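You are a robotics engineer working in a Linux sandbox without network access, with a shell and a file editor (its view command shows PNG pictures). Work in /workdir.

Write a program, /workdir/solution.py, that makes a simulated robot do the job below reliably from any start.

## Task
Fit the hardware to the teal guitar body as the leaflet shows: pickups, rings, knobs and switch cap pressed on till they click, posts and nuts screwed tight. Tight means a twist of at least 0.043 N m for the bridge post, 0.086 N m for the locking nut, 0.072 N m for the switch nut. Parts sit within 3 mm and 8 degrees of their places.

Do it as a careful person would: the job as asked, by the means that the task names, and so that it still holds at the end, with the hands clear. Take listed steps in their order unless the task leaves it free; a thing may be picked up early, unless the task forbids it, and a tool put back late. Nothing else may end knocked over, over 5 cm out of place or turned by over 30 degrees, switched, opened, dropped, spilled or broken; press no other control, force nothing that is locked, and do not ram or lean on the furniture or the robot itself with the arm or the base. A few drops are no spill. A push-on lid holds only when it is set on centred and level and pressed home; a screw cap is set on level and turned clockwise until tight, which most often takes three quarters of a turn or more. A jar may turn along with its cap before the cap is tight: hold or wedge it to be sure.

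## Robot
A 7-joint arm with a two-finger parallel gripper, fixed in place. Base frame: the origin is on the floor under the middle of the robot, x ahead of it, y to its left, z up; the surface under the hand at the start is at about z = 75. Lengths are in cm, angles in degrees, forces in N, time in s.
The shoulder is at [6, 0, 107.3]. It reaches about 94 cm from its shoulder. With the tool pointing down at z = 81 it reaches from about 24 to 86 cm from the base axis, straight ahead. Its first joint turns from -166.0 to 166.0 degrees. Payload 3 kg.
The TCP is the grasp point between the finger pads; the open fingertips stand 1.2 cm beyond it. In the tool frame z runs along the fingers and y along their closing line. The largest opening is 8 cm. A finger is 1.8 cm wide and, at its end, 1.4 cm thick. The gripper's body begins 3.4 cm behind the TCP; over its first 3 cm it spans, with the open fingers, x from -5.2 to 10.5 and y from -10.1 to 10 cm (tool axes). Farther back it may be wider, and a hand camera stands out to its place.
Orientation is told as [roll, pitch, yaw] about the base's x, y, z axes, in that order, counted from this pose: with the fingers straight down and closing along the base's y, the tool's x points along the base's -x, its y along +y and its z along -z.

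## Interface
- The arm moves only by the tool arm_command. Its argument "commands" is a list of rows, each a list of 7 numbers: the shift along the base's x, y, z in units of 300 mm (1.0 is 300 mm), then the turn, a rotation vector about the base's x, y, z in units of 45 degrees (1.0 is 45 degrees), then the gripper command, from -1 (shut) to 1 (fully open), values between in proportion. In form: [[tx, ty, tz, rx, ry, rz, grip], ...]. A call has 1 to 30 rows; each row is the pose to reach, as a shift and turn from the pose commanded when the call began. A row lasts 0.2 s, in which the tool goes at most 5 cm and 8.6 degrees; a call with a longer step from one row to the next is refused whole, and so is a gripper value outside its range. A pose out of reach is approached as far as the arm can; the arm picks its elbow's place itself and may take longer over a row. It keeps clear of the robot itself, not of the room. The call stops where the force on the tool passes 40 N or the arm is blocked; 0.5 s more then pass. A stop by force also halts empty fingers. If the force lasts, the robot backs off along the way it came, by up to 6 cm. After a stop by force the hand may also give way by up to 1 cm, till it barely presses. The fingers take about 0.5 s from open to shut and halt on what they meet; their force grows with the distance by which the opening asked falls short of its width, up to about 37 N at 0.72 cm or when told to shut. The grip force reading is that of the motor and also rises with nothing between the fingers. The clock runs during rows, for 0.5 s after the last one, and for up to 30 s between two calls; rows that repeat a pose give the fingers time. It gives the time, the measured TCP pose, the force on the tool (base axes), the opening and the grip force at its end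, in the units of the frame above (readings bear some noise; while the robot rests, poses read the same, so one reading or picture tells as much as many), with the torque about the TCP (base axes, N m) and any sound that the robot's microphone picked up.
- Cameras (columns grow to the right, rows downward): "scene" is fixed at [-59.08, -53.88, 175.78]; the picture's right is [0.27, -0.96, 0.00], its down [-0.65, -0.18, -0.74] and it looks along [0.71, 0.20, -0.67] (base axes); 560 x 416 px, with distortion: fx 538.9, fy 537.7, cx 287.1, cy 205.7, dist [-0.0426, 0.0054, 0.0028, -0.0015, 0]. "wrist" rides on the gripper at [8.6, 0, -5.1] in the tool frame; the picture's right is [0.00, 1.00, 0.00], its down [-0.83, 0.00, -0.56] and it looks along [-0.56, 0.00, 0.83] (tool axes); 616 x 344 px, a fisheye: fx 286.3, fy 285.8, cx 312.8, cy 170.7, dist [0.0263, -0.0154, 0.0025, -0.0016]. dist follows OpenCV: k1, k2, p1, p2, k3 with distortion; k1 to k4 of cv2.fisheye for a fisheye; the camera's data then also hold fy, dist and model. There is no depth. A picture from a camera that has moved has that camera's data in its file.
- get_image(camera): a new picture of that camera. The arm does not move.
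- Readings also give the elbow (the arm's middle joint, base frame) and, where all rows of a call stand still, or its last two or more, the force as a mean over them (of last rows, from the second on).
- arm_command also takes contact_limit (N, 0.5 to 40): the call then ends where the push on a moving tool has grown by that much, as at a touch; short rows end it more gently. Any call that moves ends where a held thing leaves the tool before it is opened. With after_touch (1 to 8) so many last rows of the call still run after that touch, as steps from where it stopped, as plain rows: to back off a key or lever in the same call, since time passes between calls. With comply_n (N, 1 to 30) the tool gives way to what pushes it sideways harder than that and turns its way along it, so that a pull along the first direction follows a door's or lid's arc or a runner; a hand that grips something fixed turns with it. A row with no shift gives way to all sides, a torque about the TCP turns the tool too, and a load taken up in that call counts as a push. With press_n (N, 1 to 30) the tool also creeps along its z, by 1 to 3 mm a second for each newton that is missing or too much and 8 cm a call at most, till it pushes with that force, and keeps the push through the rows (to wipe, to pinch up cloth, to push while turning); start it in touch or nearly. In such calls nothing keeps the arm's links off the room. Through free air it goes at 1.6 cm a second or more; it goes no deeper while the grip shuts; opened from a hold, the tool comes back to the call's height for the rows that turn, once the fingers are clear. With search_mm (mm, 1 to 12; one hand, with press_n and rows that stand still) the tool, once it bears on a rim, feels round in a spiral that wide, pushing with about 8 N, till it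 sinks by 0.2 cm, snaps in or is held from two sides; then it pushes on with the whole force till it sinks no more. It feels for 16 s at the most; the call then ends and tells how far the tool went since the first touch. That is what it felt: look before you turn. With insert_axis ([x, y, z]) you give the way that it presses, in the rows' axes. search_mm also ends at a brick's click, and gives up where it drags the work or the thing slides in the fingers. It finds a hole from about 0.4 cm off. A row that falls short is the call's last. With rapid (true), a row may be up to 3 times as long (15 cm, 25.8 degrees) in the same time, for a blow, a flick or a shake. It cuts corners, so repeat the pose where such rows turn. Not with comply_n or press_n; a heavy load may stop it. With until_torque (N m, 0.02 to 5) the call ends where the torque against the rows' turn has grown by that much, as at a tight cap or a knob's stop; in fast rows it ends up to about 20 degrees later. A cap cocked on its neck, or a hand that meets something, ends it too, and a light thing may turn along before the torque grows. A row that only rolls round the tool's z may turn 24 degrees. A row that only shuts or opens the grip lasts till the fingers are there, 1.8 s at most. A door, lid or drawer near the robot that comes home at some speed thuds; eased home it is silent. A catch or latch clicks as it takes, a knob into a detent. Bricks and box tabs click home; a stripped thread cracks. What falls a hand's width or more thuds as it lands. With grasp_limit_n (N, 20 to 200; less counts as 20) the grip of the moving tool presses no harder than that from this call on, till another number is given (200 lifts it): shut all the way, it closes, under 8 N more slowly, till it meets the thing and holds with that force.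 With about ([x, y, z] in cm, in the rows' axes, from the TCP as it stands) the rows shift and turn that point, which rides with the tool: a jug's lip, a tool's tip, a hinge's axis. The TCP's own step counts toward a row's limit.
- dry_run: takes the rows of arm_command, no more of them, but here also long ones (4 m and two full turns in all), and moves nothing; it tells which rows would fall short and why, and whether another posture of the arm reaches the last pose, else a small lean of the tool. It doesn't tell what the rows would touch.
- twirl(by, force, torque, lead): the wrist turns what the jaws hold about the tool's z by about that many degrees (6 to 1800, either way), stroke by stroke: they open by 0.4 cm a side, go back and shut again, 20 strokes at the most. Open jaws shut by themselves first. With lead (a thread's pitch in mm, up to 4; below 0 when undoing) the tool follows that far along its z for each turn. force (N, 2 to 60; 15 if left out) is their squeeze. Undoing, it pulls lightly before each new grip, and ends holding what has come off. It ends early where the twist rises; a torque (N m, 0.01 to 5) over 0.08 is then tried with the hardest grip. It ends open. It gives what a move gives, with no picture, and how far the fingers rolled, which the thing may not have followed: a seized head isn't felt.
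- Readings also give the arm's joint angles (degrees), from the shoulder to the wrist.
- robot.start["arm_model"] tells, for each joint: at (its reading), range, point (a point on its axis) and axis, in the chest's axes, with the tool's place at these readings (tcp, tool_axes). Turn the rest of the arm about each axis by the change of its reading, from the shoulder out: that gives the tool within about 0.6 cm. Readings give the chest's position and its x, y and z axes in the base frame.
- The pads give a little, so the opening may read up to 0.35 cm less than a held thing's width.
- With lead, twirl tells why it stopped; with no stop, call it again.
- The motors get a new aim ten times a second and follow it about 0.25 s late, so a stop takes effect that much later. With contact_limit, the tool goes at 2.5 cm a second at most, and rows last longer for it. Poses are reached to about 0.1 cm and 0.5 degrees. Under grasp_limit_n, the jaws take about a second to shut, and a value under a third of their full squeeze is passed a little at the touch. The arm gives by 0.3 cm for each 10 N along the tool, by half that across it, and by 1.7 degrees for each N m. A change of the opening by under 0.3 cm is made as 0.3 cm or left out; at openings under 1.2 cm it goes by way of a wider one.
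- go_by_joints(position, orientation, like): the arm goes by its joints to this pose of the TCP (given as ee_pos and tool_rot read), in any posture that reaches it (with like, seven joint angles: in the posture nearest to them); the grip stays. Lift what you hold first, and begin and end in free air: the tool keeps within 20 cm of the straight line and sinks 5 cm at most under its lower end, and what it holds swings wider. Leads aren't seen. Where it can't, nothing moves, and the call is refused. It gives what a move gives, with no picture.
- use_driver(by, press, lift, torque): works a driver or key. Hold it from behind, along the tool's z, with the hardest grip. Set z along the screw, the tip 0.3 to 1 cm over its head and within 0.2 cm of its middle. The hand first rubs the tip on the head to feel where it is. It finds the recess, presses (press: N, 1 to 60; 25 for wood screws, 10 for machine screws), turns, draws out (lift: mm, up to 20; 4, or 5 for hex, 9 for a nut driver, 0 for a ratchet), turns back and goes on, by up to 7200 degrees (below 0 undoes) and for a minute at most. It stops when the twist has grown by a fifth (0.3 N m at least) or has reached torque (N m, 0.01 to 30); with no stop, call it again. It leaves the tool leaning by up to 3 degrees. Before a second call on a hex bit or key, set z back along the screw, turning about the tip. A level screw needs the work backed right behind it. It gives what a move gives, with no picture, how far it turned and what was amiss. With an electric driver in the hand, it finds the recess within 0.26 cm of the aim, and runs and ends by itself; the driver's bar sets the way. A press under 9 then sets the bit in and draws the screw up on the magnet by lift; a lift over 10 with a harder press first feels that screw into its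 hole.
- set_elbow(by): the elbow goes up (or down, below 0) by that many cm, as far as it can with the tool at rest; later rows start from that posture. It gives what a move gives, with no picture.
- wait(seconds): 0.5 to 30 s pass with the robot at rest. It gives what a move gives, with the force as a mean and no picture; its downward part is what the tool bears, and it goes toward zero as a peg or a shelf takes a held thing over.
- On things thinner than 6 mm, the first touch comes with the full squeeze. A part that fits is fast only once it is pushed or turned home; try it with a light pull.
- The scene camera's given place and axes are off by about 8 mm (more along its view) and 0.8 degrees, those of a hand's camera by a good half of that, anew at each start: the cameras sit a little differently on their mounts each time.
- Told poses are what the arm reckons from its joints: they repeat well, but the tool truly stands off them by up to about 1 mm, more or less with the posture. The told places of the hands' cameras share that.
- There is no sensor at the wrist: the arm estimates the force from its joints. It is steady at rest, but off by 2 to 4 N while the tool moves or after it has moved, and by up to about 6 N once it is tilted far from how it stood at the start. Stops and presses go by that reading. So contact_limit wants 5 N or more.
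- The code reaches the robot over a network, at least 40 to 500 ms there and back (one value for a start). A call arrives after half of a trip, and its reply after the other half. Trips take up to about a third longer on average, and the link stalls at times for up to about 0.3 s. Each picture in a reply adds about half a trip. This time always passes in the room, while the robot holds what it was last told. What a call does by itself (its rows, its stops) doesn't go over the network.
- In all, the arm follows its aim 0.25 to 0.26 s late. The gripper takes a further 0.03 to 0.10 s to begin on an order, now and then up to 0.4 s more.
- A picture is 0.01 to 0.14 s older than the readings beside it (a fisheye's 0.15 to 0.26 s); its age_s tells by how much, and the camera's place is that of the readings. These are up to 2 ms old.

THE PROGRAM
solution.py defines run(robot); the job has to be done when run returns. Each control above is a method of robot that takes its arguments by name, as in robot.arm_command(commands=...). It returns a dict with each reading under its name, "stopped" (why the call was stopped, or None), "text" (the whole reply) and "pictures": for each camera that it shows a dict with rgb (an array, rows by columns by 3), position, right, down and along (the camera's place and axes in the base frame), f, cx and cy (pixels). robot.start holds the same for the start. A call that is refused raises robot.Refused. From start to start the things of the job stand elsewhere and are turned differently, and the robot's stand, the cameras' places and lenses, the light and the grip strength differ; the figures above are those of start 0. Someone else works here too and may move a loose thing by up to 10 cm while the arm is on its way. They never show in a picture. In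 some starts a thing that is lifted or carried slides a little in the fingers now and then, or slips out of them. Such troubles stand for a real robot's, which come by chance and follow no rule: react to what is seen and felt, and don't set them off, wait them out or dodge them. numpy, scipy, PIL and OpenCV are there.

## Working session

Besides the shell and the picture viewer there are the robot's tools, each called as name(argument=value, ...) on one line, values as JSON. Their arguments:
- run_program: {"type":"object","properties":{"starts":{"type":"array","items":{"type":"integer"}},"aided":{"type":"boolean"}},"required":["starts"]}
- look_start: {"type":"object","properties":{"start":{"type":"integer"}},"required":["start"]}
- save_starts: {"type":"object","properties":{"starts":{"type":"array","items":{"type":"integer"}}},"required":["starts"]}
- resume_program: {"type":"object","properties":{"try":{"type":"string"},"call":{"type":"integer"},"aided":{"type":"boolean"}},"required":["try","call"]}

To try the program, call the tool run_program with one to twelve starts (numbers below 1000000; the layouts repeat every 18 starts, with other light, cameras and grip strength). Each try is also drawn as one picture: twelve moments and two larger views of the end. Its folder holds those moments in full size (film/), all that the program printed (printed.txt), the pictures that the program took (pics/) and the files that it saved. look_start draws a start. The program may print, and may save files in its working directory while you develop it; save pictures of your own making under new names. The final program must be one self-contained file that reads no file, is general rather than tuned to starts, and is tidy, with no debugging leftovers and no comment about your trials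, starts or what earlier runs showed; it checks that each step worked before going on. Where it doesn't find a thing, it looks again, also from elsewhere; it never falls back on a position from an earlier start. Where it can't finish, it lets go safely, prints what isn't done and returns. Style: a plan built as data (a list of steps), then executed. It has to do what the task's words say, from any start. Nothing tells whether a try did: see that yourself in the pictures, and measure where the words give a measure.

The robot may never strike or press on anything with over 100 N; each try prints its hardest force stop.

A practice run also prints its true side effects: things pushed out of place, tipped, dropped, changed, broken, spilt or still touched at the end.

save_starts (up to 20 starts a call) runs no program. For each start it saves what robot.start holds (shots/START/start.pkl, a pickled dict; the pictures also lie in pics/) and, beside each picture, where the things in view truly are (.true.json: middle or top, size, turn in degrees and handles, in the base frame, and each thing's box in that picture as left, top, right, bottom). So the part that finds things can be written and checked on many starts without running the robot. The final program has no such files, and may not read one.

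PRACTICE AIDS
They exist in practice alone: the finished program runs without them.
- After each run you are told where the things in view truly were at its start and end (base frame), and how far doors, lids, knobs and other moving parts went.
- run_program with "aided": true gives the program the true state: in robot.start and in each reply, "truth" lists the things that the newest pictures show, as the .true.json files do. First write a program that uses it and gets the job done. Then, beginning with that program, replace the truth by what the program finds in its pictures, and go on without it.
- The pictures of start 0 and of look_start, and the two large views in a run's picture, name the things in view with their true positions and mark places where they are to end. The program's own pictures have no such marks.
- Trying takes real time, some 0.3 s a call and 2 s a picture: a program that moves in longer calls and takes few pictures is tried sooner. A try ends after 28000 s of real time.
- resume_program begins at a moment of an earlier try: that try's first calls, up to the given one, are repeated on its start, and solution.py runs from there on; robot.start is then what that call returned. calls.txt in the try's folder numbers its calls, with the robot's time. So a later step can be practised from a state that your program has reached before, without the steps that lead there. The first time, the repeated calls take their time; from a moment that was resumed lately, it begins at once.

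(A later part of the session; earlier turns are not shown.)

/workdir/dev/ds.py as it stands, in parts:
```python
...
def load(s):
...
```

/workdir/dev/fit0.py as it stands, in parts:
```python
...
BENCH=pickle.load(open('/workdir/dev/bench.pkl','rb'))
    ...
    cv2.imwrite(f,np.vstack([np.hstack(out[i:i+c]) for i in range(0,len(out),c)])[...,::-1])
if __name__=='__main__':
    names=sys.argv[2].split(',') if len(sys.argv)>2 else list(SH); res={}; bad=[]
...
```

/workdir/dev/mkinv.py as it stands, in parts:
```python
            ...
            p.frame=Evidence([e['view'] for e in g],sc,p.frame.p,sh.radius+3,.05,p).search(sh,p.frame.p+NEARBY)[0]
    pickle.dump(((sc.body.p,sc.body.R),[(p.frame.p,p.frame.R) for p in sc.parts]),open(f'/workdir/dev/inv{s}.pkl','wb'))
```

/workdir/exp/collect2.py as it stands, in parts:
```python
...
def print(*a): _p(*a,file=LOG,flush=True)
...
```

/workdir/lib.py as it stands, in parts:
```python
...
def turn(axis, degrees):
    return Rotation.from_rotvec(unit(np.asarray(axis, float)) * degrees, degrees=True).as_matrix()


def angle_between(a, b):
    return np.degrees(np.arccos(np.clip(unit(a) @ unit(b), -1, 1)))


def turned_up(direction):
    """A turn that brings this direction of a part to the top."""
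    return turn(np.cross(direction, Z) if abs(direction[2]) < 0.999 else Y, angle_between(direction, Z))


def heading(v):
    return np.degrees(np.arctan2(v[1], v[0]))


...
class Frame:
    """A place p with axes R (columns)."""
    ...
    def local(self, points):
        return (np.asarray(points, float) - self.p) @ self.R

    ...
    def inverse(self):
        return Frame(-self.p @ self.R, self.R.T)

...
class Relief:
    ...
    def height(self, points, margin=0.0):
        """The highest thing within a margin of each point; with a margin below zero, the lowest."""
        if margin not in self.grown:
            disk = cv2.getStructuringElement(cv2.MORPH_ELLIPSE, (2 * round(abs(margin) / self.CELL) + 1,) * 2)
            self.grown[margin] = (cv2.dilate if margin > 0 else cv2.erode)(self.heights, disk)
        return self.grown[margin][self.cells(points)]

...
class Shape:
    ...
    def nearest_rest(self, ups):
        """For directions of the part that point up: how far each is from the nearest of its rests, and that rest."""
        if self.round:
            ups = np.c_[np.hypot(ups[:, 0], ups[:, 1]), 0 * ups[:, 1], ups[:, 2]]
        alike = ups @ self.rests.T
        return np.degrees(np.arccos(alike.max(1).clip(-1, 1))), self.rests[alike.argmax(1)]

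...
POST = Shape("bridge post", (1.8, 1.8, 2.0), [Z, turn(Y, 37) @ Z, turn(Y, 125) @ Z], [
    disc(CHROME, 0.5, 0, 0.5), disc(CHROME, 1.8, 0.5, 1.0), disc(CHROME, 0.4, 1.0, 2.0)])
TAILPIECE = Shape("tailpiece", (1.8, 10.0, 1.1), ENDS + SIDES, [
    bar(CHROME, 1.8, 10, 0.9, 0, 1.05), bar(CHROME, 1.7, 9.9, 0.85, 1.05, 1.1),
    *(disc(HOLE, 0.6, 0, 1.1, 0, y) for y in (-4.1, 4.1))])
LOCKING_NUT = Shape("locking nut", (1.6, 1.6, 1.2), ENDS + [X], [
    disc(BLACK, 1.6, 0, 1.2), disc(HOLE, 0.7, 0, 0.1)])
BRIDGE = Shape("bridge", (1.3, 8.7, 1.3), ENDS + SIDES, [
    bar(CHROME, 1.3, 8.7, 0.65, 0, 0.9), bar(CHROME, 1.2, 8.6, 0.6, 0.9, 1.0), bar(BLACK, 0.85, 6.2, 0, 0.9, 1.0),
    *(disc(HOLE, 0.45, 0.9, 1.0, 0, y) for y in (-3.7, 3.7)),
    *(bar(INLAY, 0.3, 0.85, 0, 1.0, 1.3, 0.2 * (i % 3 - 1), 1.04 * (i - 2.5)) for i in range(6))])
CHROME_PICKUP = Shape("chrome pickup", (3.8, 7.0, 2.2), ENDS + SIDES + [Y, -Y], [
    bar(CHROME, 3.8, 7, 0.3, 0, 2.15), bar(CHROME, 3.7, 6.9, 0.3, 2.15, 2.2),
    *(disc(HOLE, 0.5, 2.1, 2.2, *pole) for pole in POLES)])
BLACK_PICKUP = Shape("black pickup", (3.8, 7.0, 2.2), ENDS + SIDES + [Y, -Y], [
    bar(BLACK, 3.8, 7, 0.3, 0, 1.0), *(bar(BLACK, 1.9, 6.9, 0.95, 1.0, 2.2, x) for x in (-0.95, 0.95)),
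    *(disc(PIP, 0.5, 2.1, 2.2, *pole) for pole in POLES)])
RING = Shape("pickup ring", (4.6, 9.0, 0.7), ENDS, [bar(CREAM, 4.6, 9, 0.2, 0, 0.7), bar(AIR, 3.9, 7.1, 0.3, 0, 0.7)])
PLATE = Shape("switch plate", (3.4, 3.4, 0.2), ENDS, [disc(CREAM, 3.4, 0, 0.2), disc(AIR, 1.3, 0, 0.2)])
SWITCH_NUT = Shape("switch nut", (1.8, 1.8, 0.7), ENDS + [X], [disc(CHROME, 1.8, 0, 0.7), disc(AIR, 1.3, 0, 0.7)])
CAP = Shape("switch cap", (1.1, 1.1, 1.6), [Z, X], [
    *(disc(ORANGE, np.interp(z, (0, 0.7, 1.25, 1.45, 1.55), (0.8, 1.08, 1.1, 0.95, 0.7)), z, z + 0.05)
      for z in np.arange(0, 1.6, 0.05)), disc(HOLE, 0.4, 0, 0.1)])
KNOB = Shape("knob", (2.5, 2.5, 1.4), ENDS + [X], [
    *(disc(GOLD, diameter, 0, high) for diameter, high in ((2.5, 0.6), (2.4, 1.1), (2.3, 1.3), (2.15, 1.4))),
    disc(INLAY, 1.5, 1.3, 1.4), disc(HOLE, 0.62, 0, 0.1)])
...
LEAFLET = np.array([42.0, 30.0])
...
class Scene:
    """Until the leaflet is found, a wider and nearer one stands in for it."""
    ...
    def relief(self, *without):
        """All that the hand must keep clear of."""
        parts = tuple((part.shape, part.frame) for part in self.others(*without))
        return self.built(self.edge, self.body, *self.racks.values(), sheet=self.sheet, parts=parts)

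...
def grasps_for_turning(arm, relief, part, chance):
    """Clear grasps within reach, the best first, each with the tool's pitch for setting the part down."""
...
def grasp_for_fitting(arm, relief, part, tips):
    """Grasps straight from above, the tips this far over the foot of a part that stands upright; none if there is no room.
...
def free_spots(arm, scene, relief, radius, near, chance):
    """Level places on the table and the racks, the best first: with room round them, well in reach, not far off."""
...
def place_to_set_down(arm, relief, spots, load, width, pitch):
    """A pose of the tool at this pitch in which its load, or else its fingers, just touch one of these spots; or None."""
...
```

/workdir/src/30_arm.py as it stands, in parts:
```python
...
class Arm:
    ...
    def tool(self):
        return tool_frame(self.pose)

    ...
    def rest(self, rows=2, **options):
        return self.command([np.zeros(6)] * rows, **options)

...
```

```bash
cd /workdir/dev && cat > plan0.py <<'E'
from fit0 import *
class FakeRobot:
    def __init__(s,n): s.start=pickle.load(open(f'/workdir/shots/{n}/start.pkl','rb'))
def world(s):
    (p,R),P=pickle.load(open(f'/workdir/dev/inv{s}.pkl','rb')); sc=Scene(Frame(p,R)); E,L,T,N=[Frame(*f) for f in BENCH[s]]
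    sc.edge=E; sc.sheet=L; sc.sheet_size=LEAFLET; sc.racks={-1:T,1:N}
    for part,f in zip(sc.parts,P): part.frame=Frame(*f)
    return sc,Arm(FakeRobot(s))
TIPS={POST:.3,TAILPIECE:.3,LOCKING_NUT:.3,BRIDGE:.25,CHROME_PICKUP:1.4,BLACK_PICKUP:1.4,RING:.28,PLATE:-.15,SWITCH_NUT:.15,CAP:.5,KNOB:.35}
if __name__=='__main__':
  ch=np.random.default_rng(0)
  for s in eval(sys.argv[1]):
    sc,arm=world(s); t0=time.time(); out=[]
    for sh in TIPS:
      for part in [p for p in sc.parts if p.shape is sh]:
        txt=''
        for i in range(4):
            rel=sc.relief(part); g=grasp_for_fitting(arm,rel,part,TIPS[sh] if sh is not PLATE or part.frame.p[2]>76.8 else .03)
            if g: txt+='' if g[0].opening-g[0].width>1 else ' snug'; break
            txt+=' %d'%angle_between(part.frame.up,Z)
            spots=free_spots(arm,sc,rel,sh.radius*.8,part.frame.p,ch); tool=None
            for k,(g,pitch) in enumerate(grasps_for_turning(arm,rel,part,ch)):
                hold=g.tool.inverse@part.frame; tool=place_to_set_down(arm,rel,spots,hold(sh.points),g.width,pitch)
                if tool or k>5: break
            if not tool: txt+=' NO'+('GRASP' if 'k' not in dir() or g==[] else 'PLACE')+str(sc.body.local(part.frame.p).round(0)[:2])+' r%d'%np.hypot(*part.frame.p[:2]); break
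            F=tool@hold; lean,rest=sh.nearest_rest(F.R[2:]); z=F(sh.points)[:,2].min()-rel.height(F.p)
            txt+='(%d>%d w%.1f%s o%.1f r%d l%d d%.2f)'%(np.degrees(np.arcsin(g.tool.R[2,0])),pitch,g.width,'' if g.opening-g.width>.8 else 's',np.linalg.norm((g.tool((0,0,.6))-part.frame.p)[:2]),np.degrees(np.arcsin(g.tool.R[2,1])),lean[0],z)
            up=F.R[2]; r=rest[0]
            if sh.round: r=turn(Z,heading(up))@r
            F=Frame(F.p,turned_up(F.R@r)@F.R); part.frame=Frame(F.p-Z*(F(sh.points)[:,2].min()-rel.height(F.p)),F.R)
        if txt: out.append(sh.name.replace('switch ','s').replace('bridge ','').replace(' pickup','P').replace('pickup ','')+txt)
        part.frame=None
    print(s,'%ds'%(time.time()-t0),'; '.join(out))
E
export OMP_NUM_THREADS=1; python plan0.py "range(9)" >/tmp/a.txt 2>&1 & cd /workdir/dev; export OMP_NUM_THREADS=1; python plan0.py "range(9,18)" > /tmp/b.txt 2>&1; wait; cat /tmp/a.txt /tmp/b.txt
```

```text
0 9s post 0(0>0 w1.8 o0.1 r0 l0 d0.00); chromeP 15(0>-12 w3.8 o0.0 r-8 l1 d-0.00) 3(0>4 w3.8 o0.0 r0 l0 d0.00) 1(0>0 w3.8 o0.0 r0 l1 d0.00); blackP 17(0>-16 w3.8 o0.1 r7 l0 d0.00); ring 11(0>-12 w4.6 o0.0 r-1 l1 d0.00); snut 0(0>0 w1.8 o0.0 r0 l0 d0.00); scap 89(51>-28 w1.1 o0.3 r0 l10 d0.00); knob 179(51>-28 w2.5 o0.0 r0 l10 d0.00) 89(51>-28 w2.5 o0.3 r0 l10 d0.00)
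1 6s post 37(0>36 w1.8s o0.6 r0 l1 d0.00) 1(0>0 w1.8 o0.0 r0 l1 d0.00) 2(0>0 w1.8 o0.0 r0 l1 d0.00) 2(0>0 w1.8 o0.0 r0 l2 d0.00); locking nut snug; blackP 0(-23>-24 w3.8 o0.2 r0 l0 d0.00); ring 18(-7>-12 w4.6 o3.2 r17 l1 d0.00) 2(0>0 w4.6 o0.0 r0 l2 d0.00) 1(0>0 w4.6 o0.0 r-1 l0 d-0.00); scap 89(-15>0 w1.6 o0.0 r0 l0 d0.00) 89(0>0 w1.6 o0.0 r0 l0 d0.00) 89(0>0 w1.6 o0.0 r0 l0 d0.00) 89(0>0 w1.6 o0.0 r0 l0 d-0.00)
2 10s post 124(-3>-4 w1.8s o0.2 r0 l0 d0.00) 125(-23>52 w1.8 o0.2 r0 l12 d-0.00) 36(35>0 w1.8 o0.5 r0 l1 d0.00) 1(0>0 w1.8 o0.0 r0 l1 d0.00); locking nut 0(0>0 w1.6 o0.0 r0 l0 d0.00); ring 13(-7>0 w4.6 o0.1 r-11 l0 d0.00); ring 166(0>-4 w4.6s o1.3 r-12 l0 d0.00); snut 0(0>0 w1.8 o0.0 r0 l0 d-0.00); scap 89(0>0 w1.6 o0.0 r0 l0 d-0.00) 89(0>0 w1.6 o0.0 r0 l0 d-0.00) 90(0>0 w1.6 o0.0 r0 l0 d-0.00) 89(0>0 w1.6 o0.0 r0 l0 d0.00); knob 37(3>40 w2.5 o0.5 r0 l1 d0.00) 1(0>0 w2.5 o0.0 r0 l0 d0.00); knob 36(-11>24 w2.5 o0.5 r8 l0 d-0.00)
3 8s bridge 89 NOGRASP[-42.   6.] r59; blackP 0(-7>-8 w3.8 o0.1 r0 l0 d0.00); snut 0(0>0 w1.8 o0.0 r0 l0 d0.00); scap 89(0>0 w1.6s o0.8 r0 l0 d0.00) 90(51>-28 w1.1 o0.3 r0 l10 d0.00); knob 31(31>0 w2.5 o0.1 r0 l0 d-0.00); knob 179(0>0 w2.5 o0.2 r0 l0 d0.00) 179(51>-28 w2.5 o0.0 r0 l10 d0.00) 89(51>-28 w2.5 o0.3 r0 l10 d0.00)
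4 15s post 0(0>0 w1.8 o0.5 r0 l0 d0.00); post 0(0>0 w1.8 o0.5 r0 l0 d0.00); tailpiece 12(3>-8 w1.8 o0.0 r3 l0 d0.00); locking nut 179(51>-28 w1.6s o0.2 r0 l9 d0.00) 89(0>0 w1.6 o0.0 r0 l0 d0.00) 89(-27>52 w1.6 o0.4 r0 l9 d0.00); bridge 12(0>0 w1.3 o0.1 r12 l0 d0.00) 1(0>0 w1.3 o0.0 r0 l1 d0.00) 2(0>0 w1.3 o0.0 r0 l2 d0.00) 1(0>0 w1.3 o0.0 r0 l0 d0.00); ring snug; snut 0(0>0 w1.8 o0.0 r0 l0 d0.00); scap 89(7>0 w1.6 o1.1 r0 l0 d0.00) 90(51>-28 w1.1 o0.3 r0 l10 d0.00); knob 0(0>0 w2.5 o0.1 r0 l0 d0.00); knob 89(-27>52 w2.5 o0.5 r0 l10 d0.00); knob 42(0>44 w2.5 o0.5 r0 l1 d0.00) 1(0>0 w2.5 o0.0 r0 l0 d0.00) 1(0>0 w2.5 o0.0 r0 l1 d0.00) 3(0>0 w2.5 o0.0 r3 l0 d0.00)
5 7s locking nut 0(0>0 w1.6 o0.2 r0 l0 d0.00); bridge snug; snut 0(0>0 w1.8 o0.0 r0 l0 d0.00); scap 89(-27>52 w1.1 o0.5 r0 l10 d0.00); knob 0(0>0 w2.5 o0.1 r0 l0 d0.00); knob 33(31>0 w2.5 o0.2 r0 l1 d0.00) 3(3>0 w2.5 o0.0 r0 l0 d0.00)
6 8s locking nut 0(0>0 w1.6 o0.0 r0 l0 d0.00); blackP 0(-15>-16 w3.8 o0.2 r0 l0 d0.00); ring 14(0>4 w4.6 o0.1 r-13 l1 d0.00) 2(0>0 w4.6 o0.0 r-1 l1 d0.00) 2(0>0 w4.6 o0.0 r1 l1 d-0.00) 2(0>0 w4.6 o0.0 r1 l2 d0.00); scap 89(51>-28 w1.1 o0.3 r0 l10 d0.00); knob 42(3>48 w2.5 o0.5 r0 l1 d0.00) 1(0>0 w2.5 o0.0 r0 l1 d0.00) 2(0>0 w2.5 o0.0 r0 l2 d0.00) 1(0>0 w2.5 o0.0 r1 l0 d0.00)
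7 4s post 37 NOGRASP[-28.  12.] r43; bridge 0(0>0 w1.3 o1.2 r0 l0 d0.00); chromeP 17(0>-12 w7.0 o0.0 r-10 l1 d-0.00) 3(0>0 w3.8 o0.0 r-3 l0 d0.00); blackP 20(0>-20 w7.0 o0.4 r0 l0 d0.00) 1(0>0 w3.8 o0.0 r-1 l0 d-0.00); scap 89(51>-28 w1.1 o0.3 r0 l10 d0.00); knob 40(39>0 w2.5 o0.1 r0 l0 d0.00)
8 5s tailpiece 0(0>0 w1.8 o2.6 r0 l0 d-0.00); locking nut 89(0>0 w1.6 o0.5 r0 l0 d0.00) 90(51>-28 w1.6 o0.3 r0 l10 d0.00); locking nut 0(0>0 w1.6 o0.2 r0 l0 d0.00); chromeP 19(11>4 w3.8 o0.2 r17 l0 d-0.00); scap 89(51>-28 w1.1 o0.3 r0 l10 d0.00); knob 0(0>0 w2.5 o0.2 r0 l0 d0.00)
9 9s post 0(0>0 w1.8 o0.2 r0 l0 d0.00); locking nut 179(0>0 w1.6 o0.0 r0 l0 d0.00) 179(51>-28 w1.6 o0.2 r0 l9 d-0.00) 89(51>-28 w1.6 o0.3 r0 l10 d0.00); locking nut 0(0>0 w1.6 o0.5 r0 l0 d0.00); bridge snug; ring snug; snut 89(0>0 w0.7 o0.0 r0 l0 d0.00) 89(51>-28 w1.8 o0.3 r0 l10 d0.13); scap 89(0>0 w1.6 o0.3 r0 l0 d-0.00) 89(51>-28 w1.1 o0.3 r0 l9 d0.00); knob 39(19>-20 w2.5 o0.4 r0 l0 d0.00); knob 89(51>-28 w2.5 o0.3 r0 l10 d0.00)
10 12s post 0(0>0 w1.8 o0.3 r0 l0 d0.00); post 0(0>0 w1.8 o0.2 r0 l0 d0.00); tailpiece 0 NOGRASP[-23.  -0.] r49; locking nut 0(0>0 w1.6 o0.0 r0 l0 d0.00); bridge 16(-7>4 w1.3 o0.1 r9 l1 d0.00); chromeP 26(0>0 w3.8 o0.4 r-26 l0 d-0.00); blackP 17(7>16 w3.8 o0.2 r15 l0 d0.00); scap 89(-27>52 w1.1 o0.1 r0 l10 d0.02); knob 37(31>-4 w2.5 o0.2 r0 l1 d0.00) 2(0>0 w2.5 o0.0 r0 l2 d0.00) 4(3>0 w2.5 o0.0 r0 l0 d0.00) 1(0>0 w2.5 o0.0 r0 l1 d0.00); knob 89(0>0 w1.4 o0.0 r0 l0 d0.00) 89(51>-28 w2.5 o0.3 r0 l9 d-0.00)
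11 6s locking nut 0(0>0 w1.6 o0.2 r0 l0 d0.00); bridge 89(-19>-20 w1.3s o2.2 r0 l0 d-0.00) 89(0>0 w1.3 o0.5 r0 l0 d0.00) 90(0>0 w1.3 o0.5 r0 l0 d0.00) 89(0>0 w1.3 o0.5 r0 l0 d0.00); blackP 13(0>-12 w3.8 o0.1 r4 l0 d0.00) 1(0>0 w3.8 o0.0 r0 l1 d0.00) 3(-3>0 w3.8 o0.0 r0 l0 d0.00) 1(0>0 w3.8 o0.0 r0 l1 d0.00); snut 38(3>44 w1.8 o0.7 r0 l1 d0.00) 2(3>0 w1.8 o0.0 r0 l1 d0.00); scap 89(51>-28 w1.1 o0.3 r0 l10 d0.00)
12 9s post 37(27>-8 w1.8 o0.6 r0 l1 d-0.00) 1(0>0 w1.8 o0.0 r0 l1 d0.00) 2(0>0 w1.8 o0.0 r0 l1 d0.00) 1(0>0 w1.8 o0.0 r0 l0 d0.00); tailpiece 14(0>12 w1.8 o0.0 r-6 l0 d0.00); locking nut 0(0>0 w1.6 o0.2 r0 l0 d0.00); blackP 14(0>12 w3.8 o0.0 r8 l0 d0.00); scap 89(51>-28 w1.1 o0.3 r0 l10 d0.00); knob 38(35>-4 w2.5 o0.0 r0 l1 d0.00); knob 37(11>48 w2.5 o0.4 r0 l1 d0.00) 2(0>0 w2.5 o0.0 r0 l2 d0.00)
13 12s post 44(-3>40 w1.8s o0.6 r0 l0 d0.00); post 124(-27>52 w1.8 o0.4 r0 l8 d0.00) 36(35>0 w1.8 o0.5 r0 l1 d-0.00) 1(0>0 w1.8 o0.0 r0 l2 d0.00) 2(0>0 w1.8 o0.0 r2 l0 d0.00); locking nut 0(0>0 w1.6 o0.3 r0 l0 d0.00); locking nut 0(0>0 w1.6 o0.3 r0 l0 d0.00); bridge 179(-7>-8 w1.3 o1.3 r0 l0 d0.00) 179(0>0 w1.3 o0.0 r0 l0 d0.00) 179(0>0 w1.3 o0.0 r0 l0 d0.00) 179(0>0 w1.3 o0.0 r0 l0 d0.00); blackP 17(19>36 w7.0 o0.2 r6 l0 d0.00); snut 0(0>0 w1.8 o0.0 r0 l0 d0.00); scap 89(0>0 w1.6 o0.0 r0 l0 d-0.00) 90(0>0 w1.6 o0.0 r0 l0 d0.00) 89(0>0 w1.6 o0.0 r0 l0 d-0.00) 90(0>0 w1.6 o0.0 r0 l0 d0.00); knob 0(0>0 w2.5 o0.0 r0 l0 d0.00)
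14 11s post 37(0>36 w1.8 o0.6 r0 l1 d0.00) 1(0>0 w1.8 o0.0 r0 l1 d0.00) 3(3>0 w1.8 o0.0 r-1 l1 d0.00); bridge 15(11>0 w1.3 o0.1 r10 l0 d0.00); blackP 15(0>16 w3.8 o0.1 r4 l0 d0.00) 1(0>0 w3.8 o0.0 r0 l1 d0.00) 2(0>0 w3.8 o0.0 r0 l2 d0.00) 1(0>0 w3.8 o0.0 r-1 l0 d0.00); snut 0(0>0 w1.8 o0.3 r0 l0 d-0.00); scap 89(-27>52 w1.1 o0.1 r0 l10 d0.02); knob 41(3>44 w2.5 o0.5 r0 l1 d0.00) 1(0>0 w2.5 o0.0 r0 l1 d0.00) 2(0>0 w2.5 o0.0 r-2 l0 d0.00)
15 9s post 37(35>0 w1.8 o0.5 r0 l1 d-0.00) 1(0>0 w1.8 o0.0 r0 l1 d0.00) 3(3>0 w1.8 o0.0 r0 l0 d0.00); locking nut 179(-27>52 w1.6 o0.3 r0 l9 d0.00) 89(51>-28 w1.6 o0.3 r0 l10 d0.00); bridge 11(0>0 w1.3 o0.1 r11 l0 d0.00); blackP 17(0>-16 w3.8 o0.0 r2 l0 d0.00) 1(0>0 w3.8 o0.0 r0 l1 d0.00) 3(0>-4 w3.8 o0.0 r0 l0 d0.00); ring 0(-23>-24 w4.6 o0.9 r0 l0 d0.00); snut 44(19>-24 w1.8s o0.9 r0 l0 d0.00); scap 89(51>-28 w1.1s o0.3 r0 l10 d0.00); knob 40(39>0 w2.5 o0.1 r0 l0 d0.00)
16 6s post 124(51>-24 w1.8 o0.0 r0 l12 d0.00) 36(35>0 w1.8 o0.5 r0 l1 d0.00) 1(0>0 w1.8 o0.0 r0 l1 d0.00) 3(3>0 w1.8 o0.0 r0 l0 d0.00); tailpiece 12(0>-12 w1.8 o0.0 r5 l1 d0.00); bridge 0 NOGRASP[-42.   9.] r52; snut 0(0>0 w1.8 o0.0 r0 l0 d0.00); scap 89(-27>52 w1.1 o0.3 r0 l10 d0.00); knob 41(-3>36 w2.5 o0.5 r9 l0 d0.00)
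17 8s post 0(3>4 w1.8 o0.6 r0 l0 d0.00); tailpiece 13(0>-8 w1.8 o0.1 r10 l0 d0.00); locking nut 0(0>0 w1.6 o0.0 r0 l0 d0.00); chromeP 24(7>-16 w7.0 o0.1 r-1 l0 d0.00); ring 13(-11>0 w4.6 o0.1 r5 l0 d-0.00); snut 134(39>-4 w1.8s o0.4 r0 l0 d0.00) 91(-23>52 w1.8 o0.8 r0 l12 d0.00); scap 89(51>-28 w1.1 o0.3 r0 l10 d0.00); knob 37(35>0 w2.5 o0.1 r0 l1 d0.00) 3(3>0 w2.5 o0.0 r0 l0 d0.00); knob 89(0>0 w2.5 o0.0 r0 l0 d0.00) 89(-27>52 w2.5 o0.5 r0 l9 d0.00)
```

```bash
cd /workdir; ls; ls src dev exp; wc -l src/*.py; cat build.sh
```

```text
__pycache__
build.sh
dev
exp
lib.py
pics
runs
shots
solution.py
src
start0
dev:
__pycache__
base0.py
bench.pkl
c1.py
cal1.py
cal2.py
cal7.npz
cam.py
crop.py
ds.py
e1.py
e2.py
e3.py
e4.py
e5.py
e6.py
e7.py
e8.py
fg.py
fit0.py
fit1.py
fit2.py
fx.py
fx2.py
fx3.py
inv0.pkl
inv0.py
inv1.pkl
inv10.pkl
inv11.pkl
inv12.pkl
inv13.pkl
inv14.pkl
inv15.pkl
inv16.pkl
inv17.pkl
inv2.pkl
inv3.pkl
inv4.pkl
inv5.pkl
inv6.pkl
inv7.pkl
inv8.pkl
inv9.pkl
lay.py
mech0.py
mkinv.py
mont.py
ol.py
plan0.py
pt.py
v1.py
v10.py
v2.py
v3.py
v4.py
v5.py
v6.py
v7.py
v8.py
v9.py

exp:
collect.py
collect2.py
j1.py
mech1.py
mech2.py

src:
10_geometry.py
20_camera.py
30_arm.py
35_relief.py
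40_shapes.py
50_body.py
55_bench.py
60_scene.py
65_fit.py
70_grasp.py
   95 src/10_geometry.py
   62 src/20_camera.py
  149 src/30_arm.py
  114 src/35_relief.py
  144 src/40_shapes.py
  129 src/50_body.py
   82 src/55_bench.py
  120 src/60_scene.py
  236 src/65_fit.py
  163 src/70_grasp.py
 1294 total
#!/bin/bash
# build.sh [extra files]: solution.py = src/*.py + extras
cd /workdir; cat src/*.py > lib.py; cat lib.py "$@" > solution.py; python3 -m py_compile solution.py && wc -l solution.py
```

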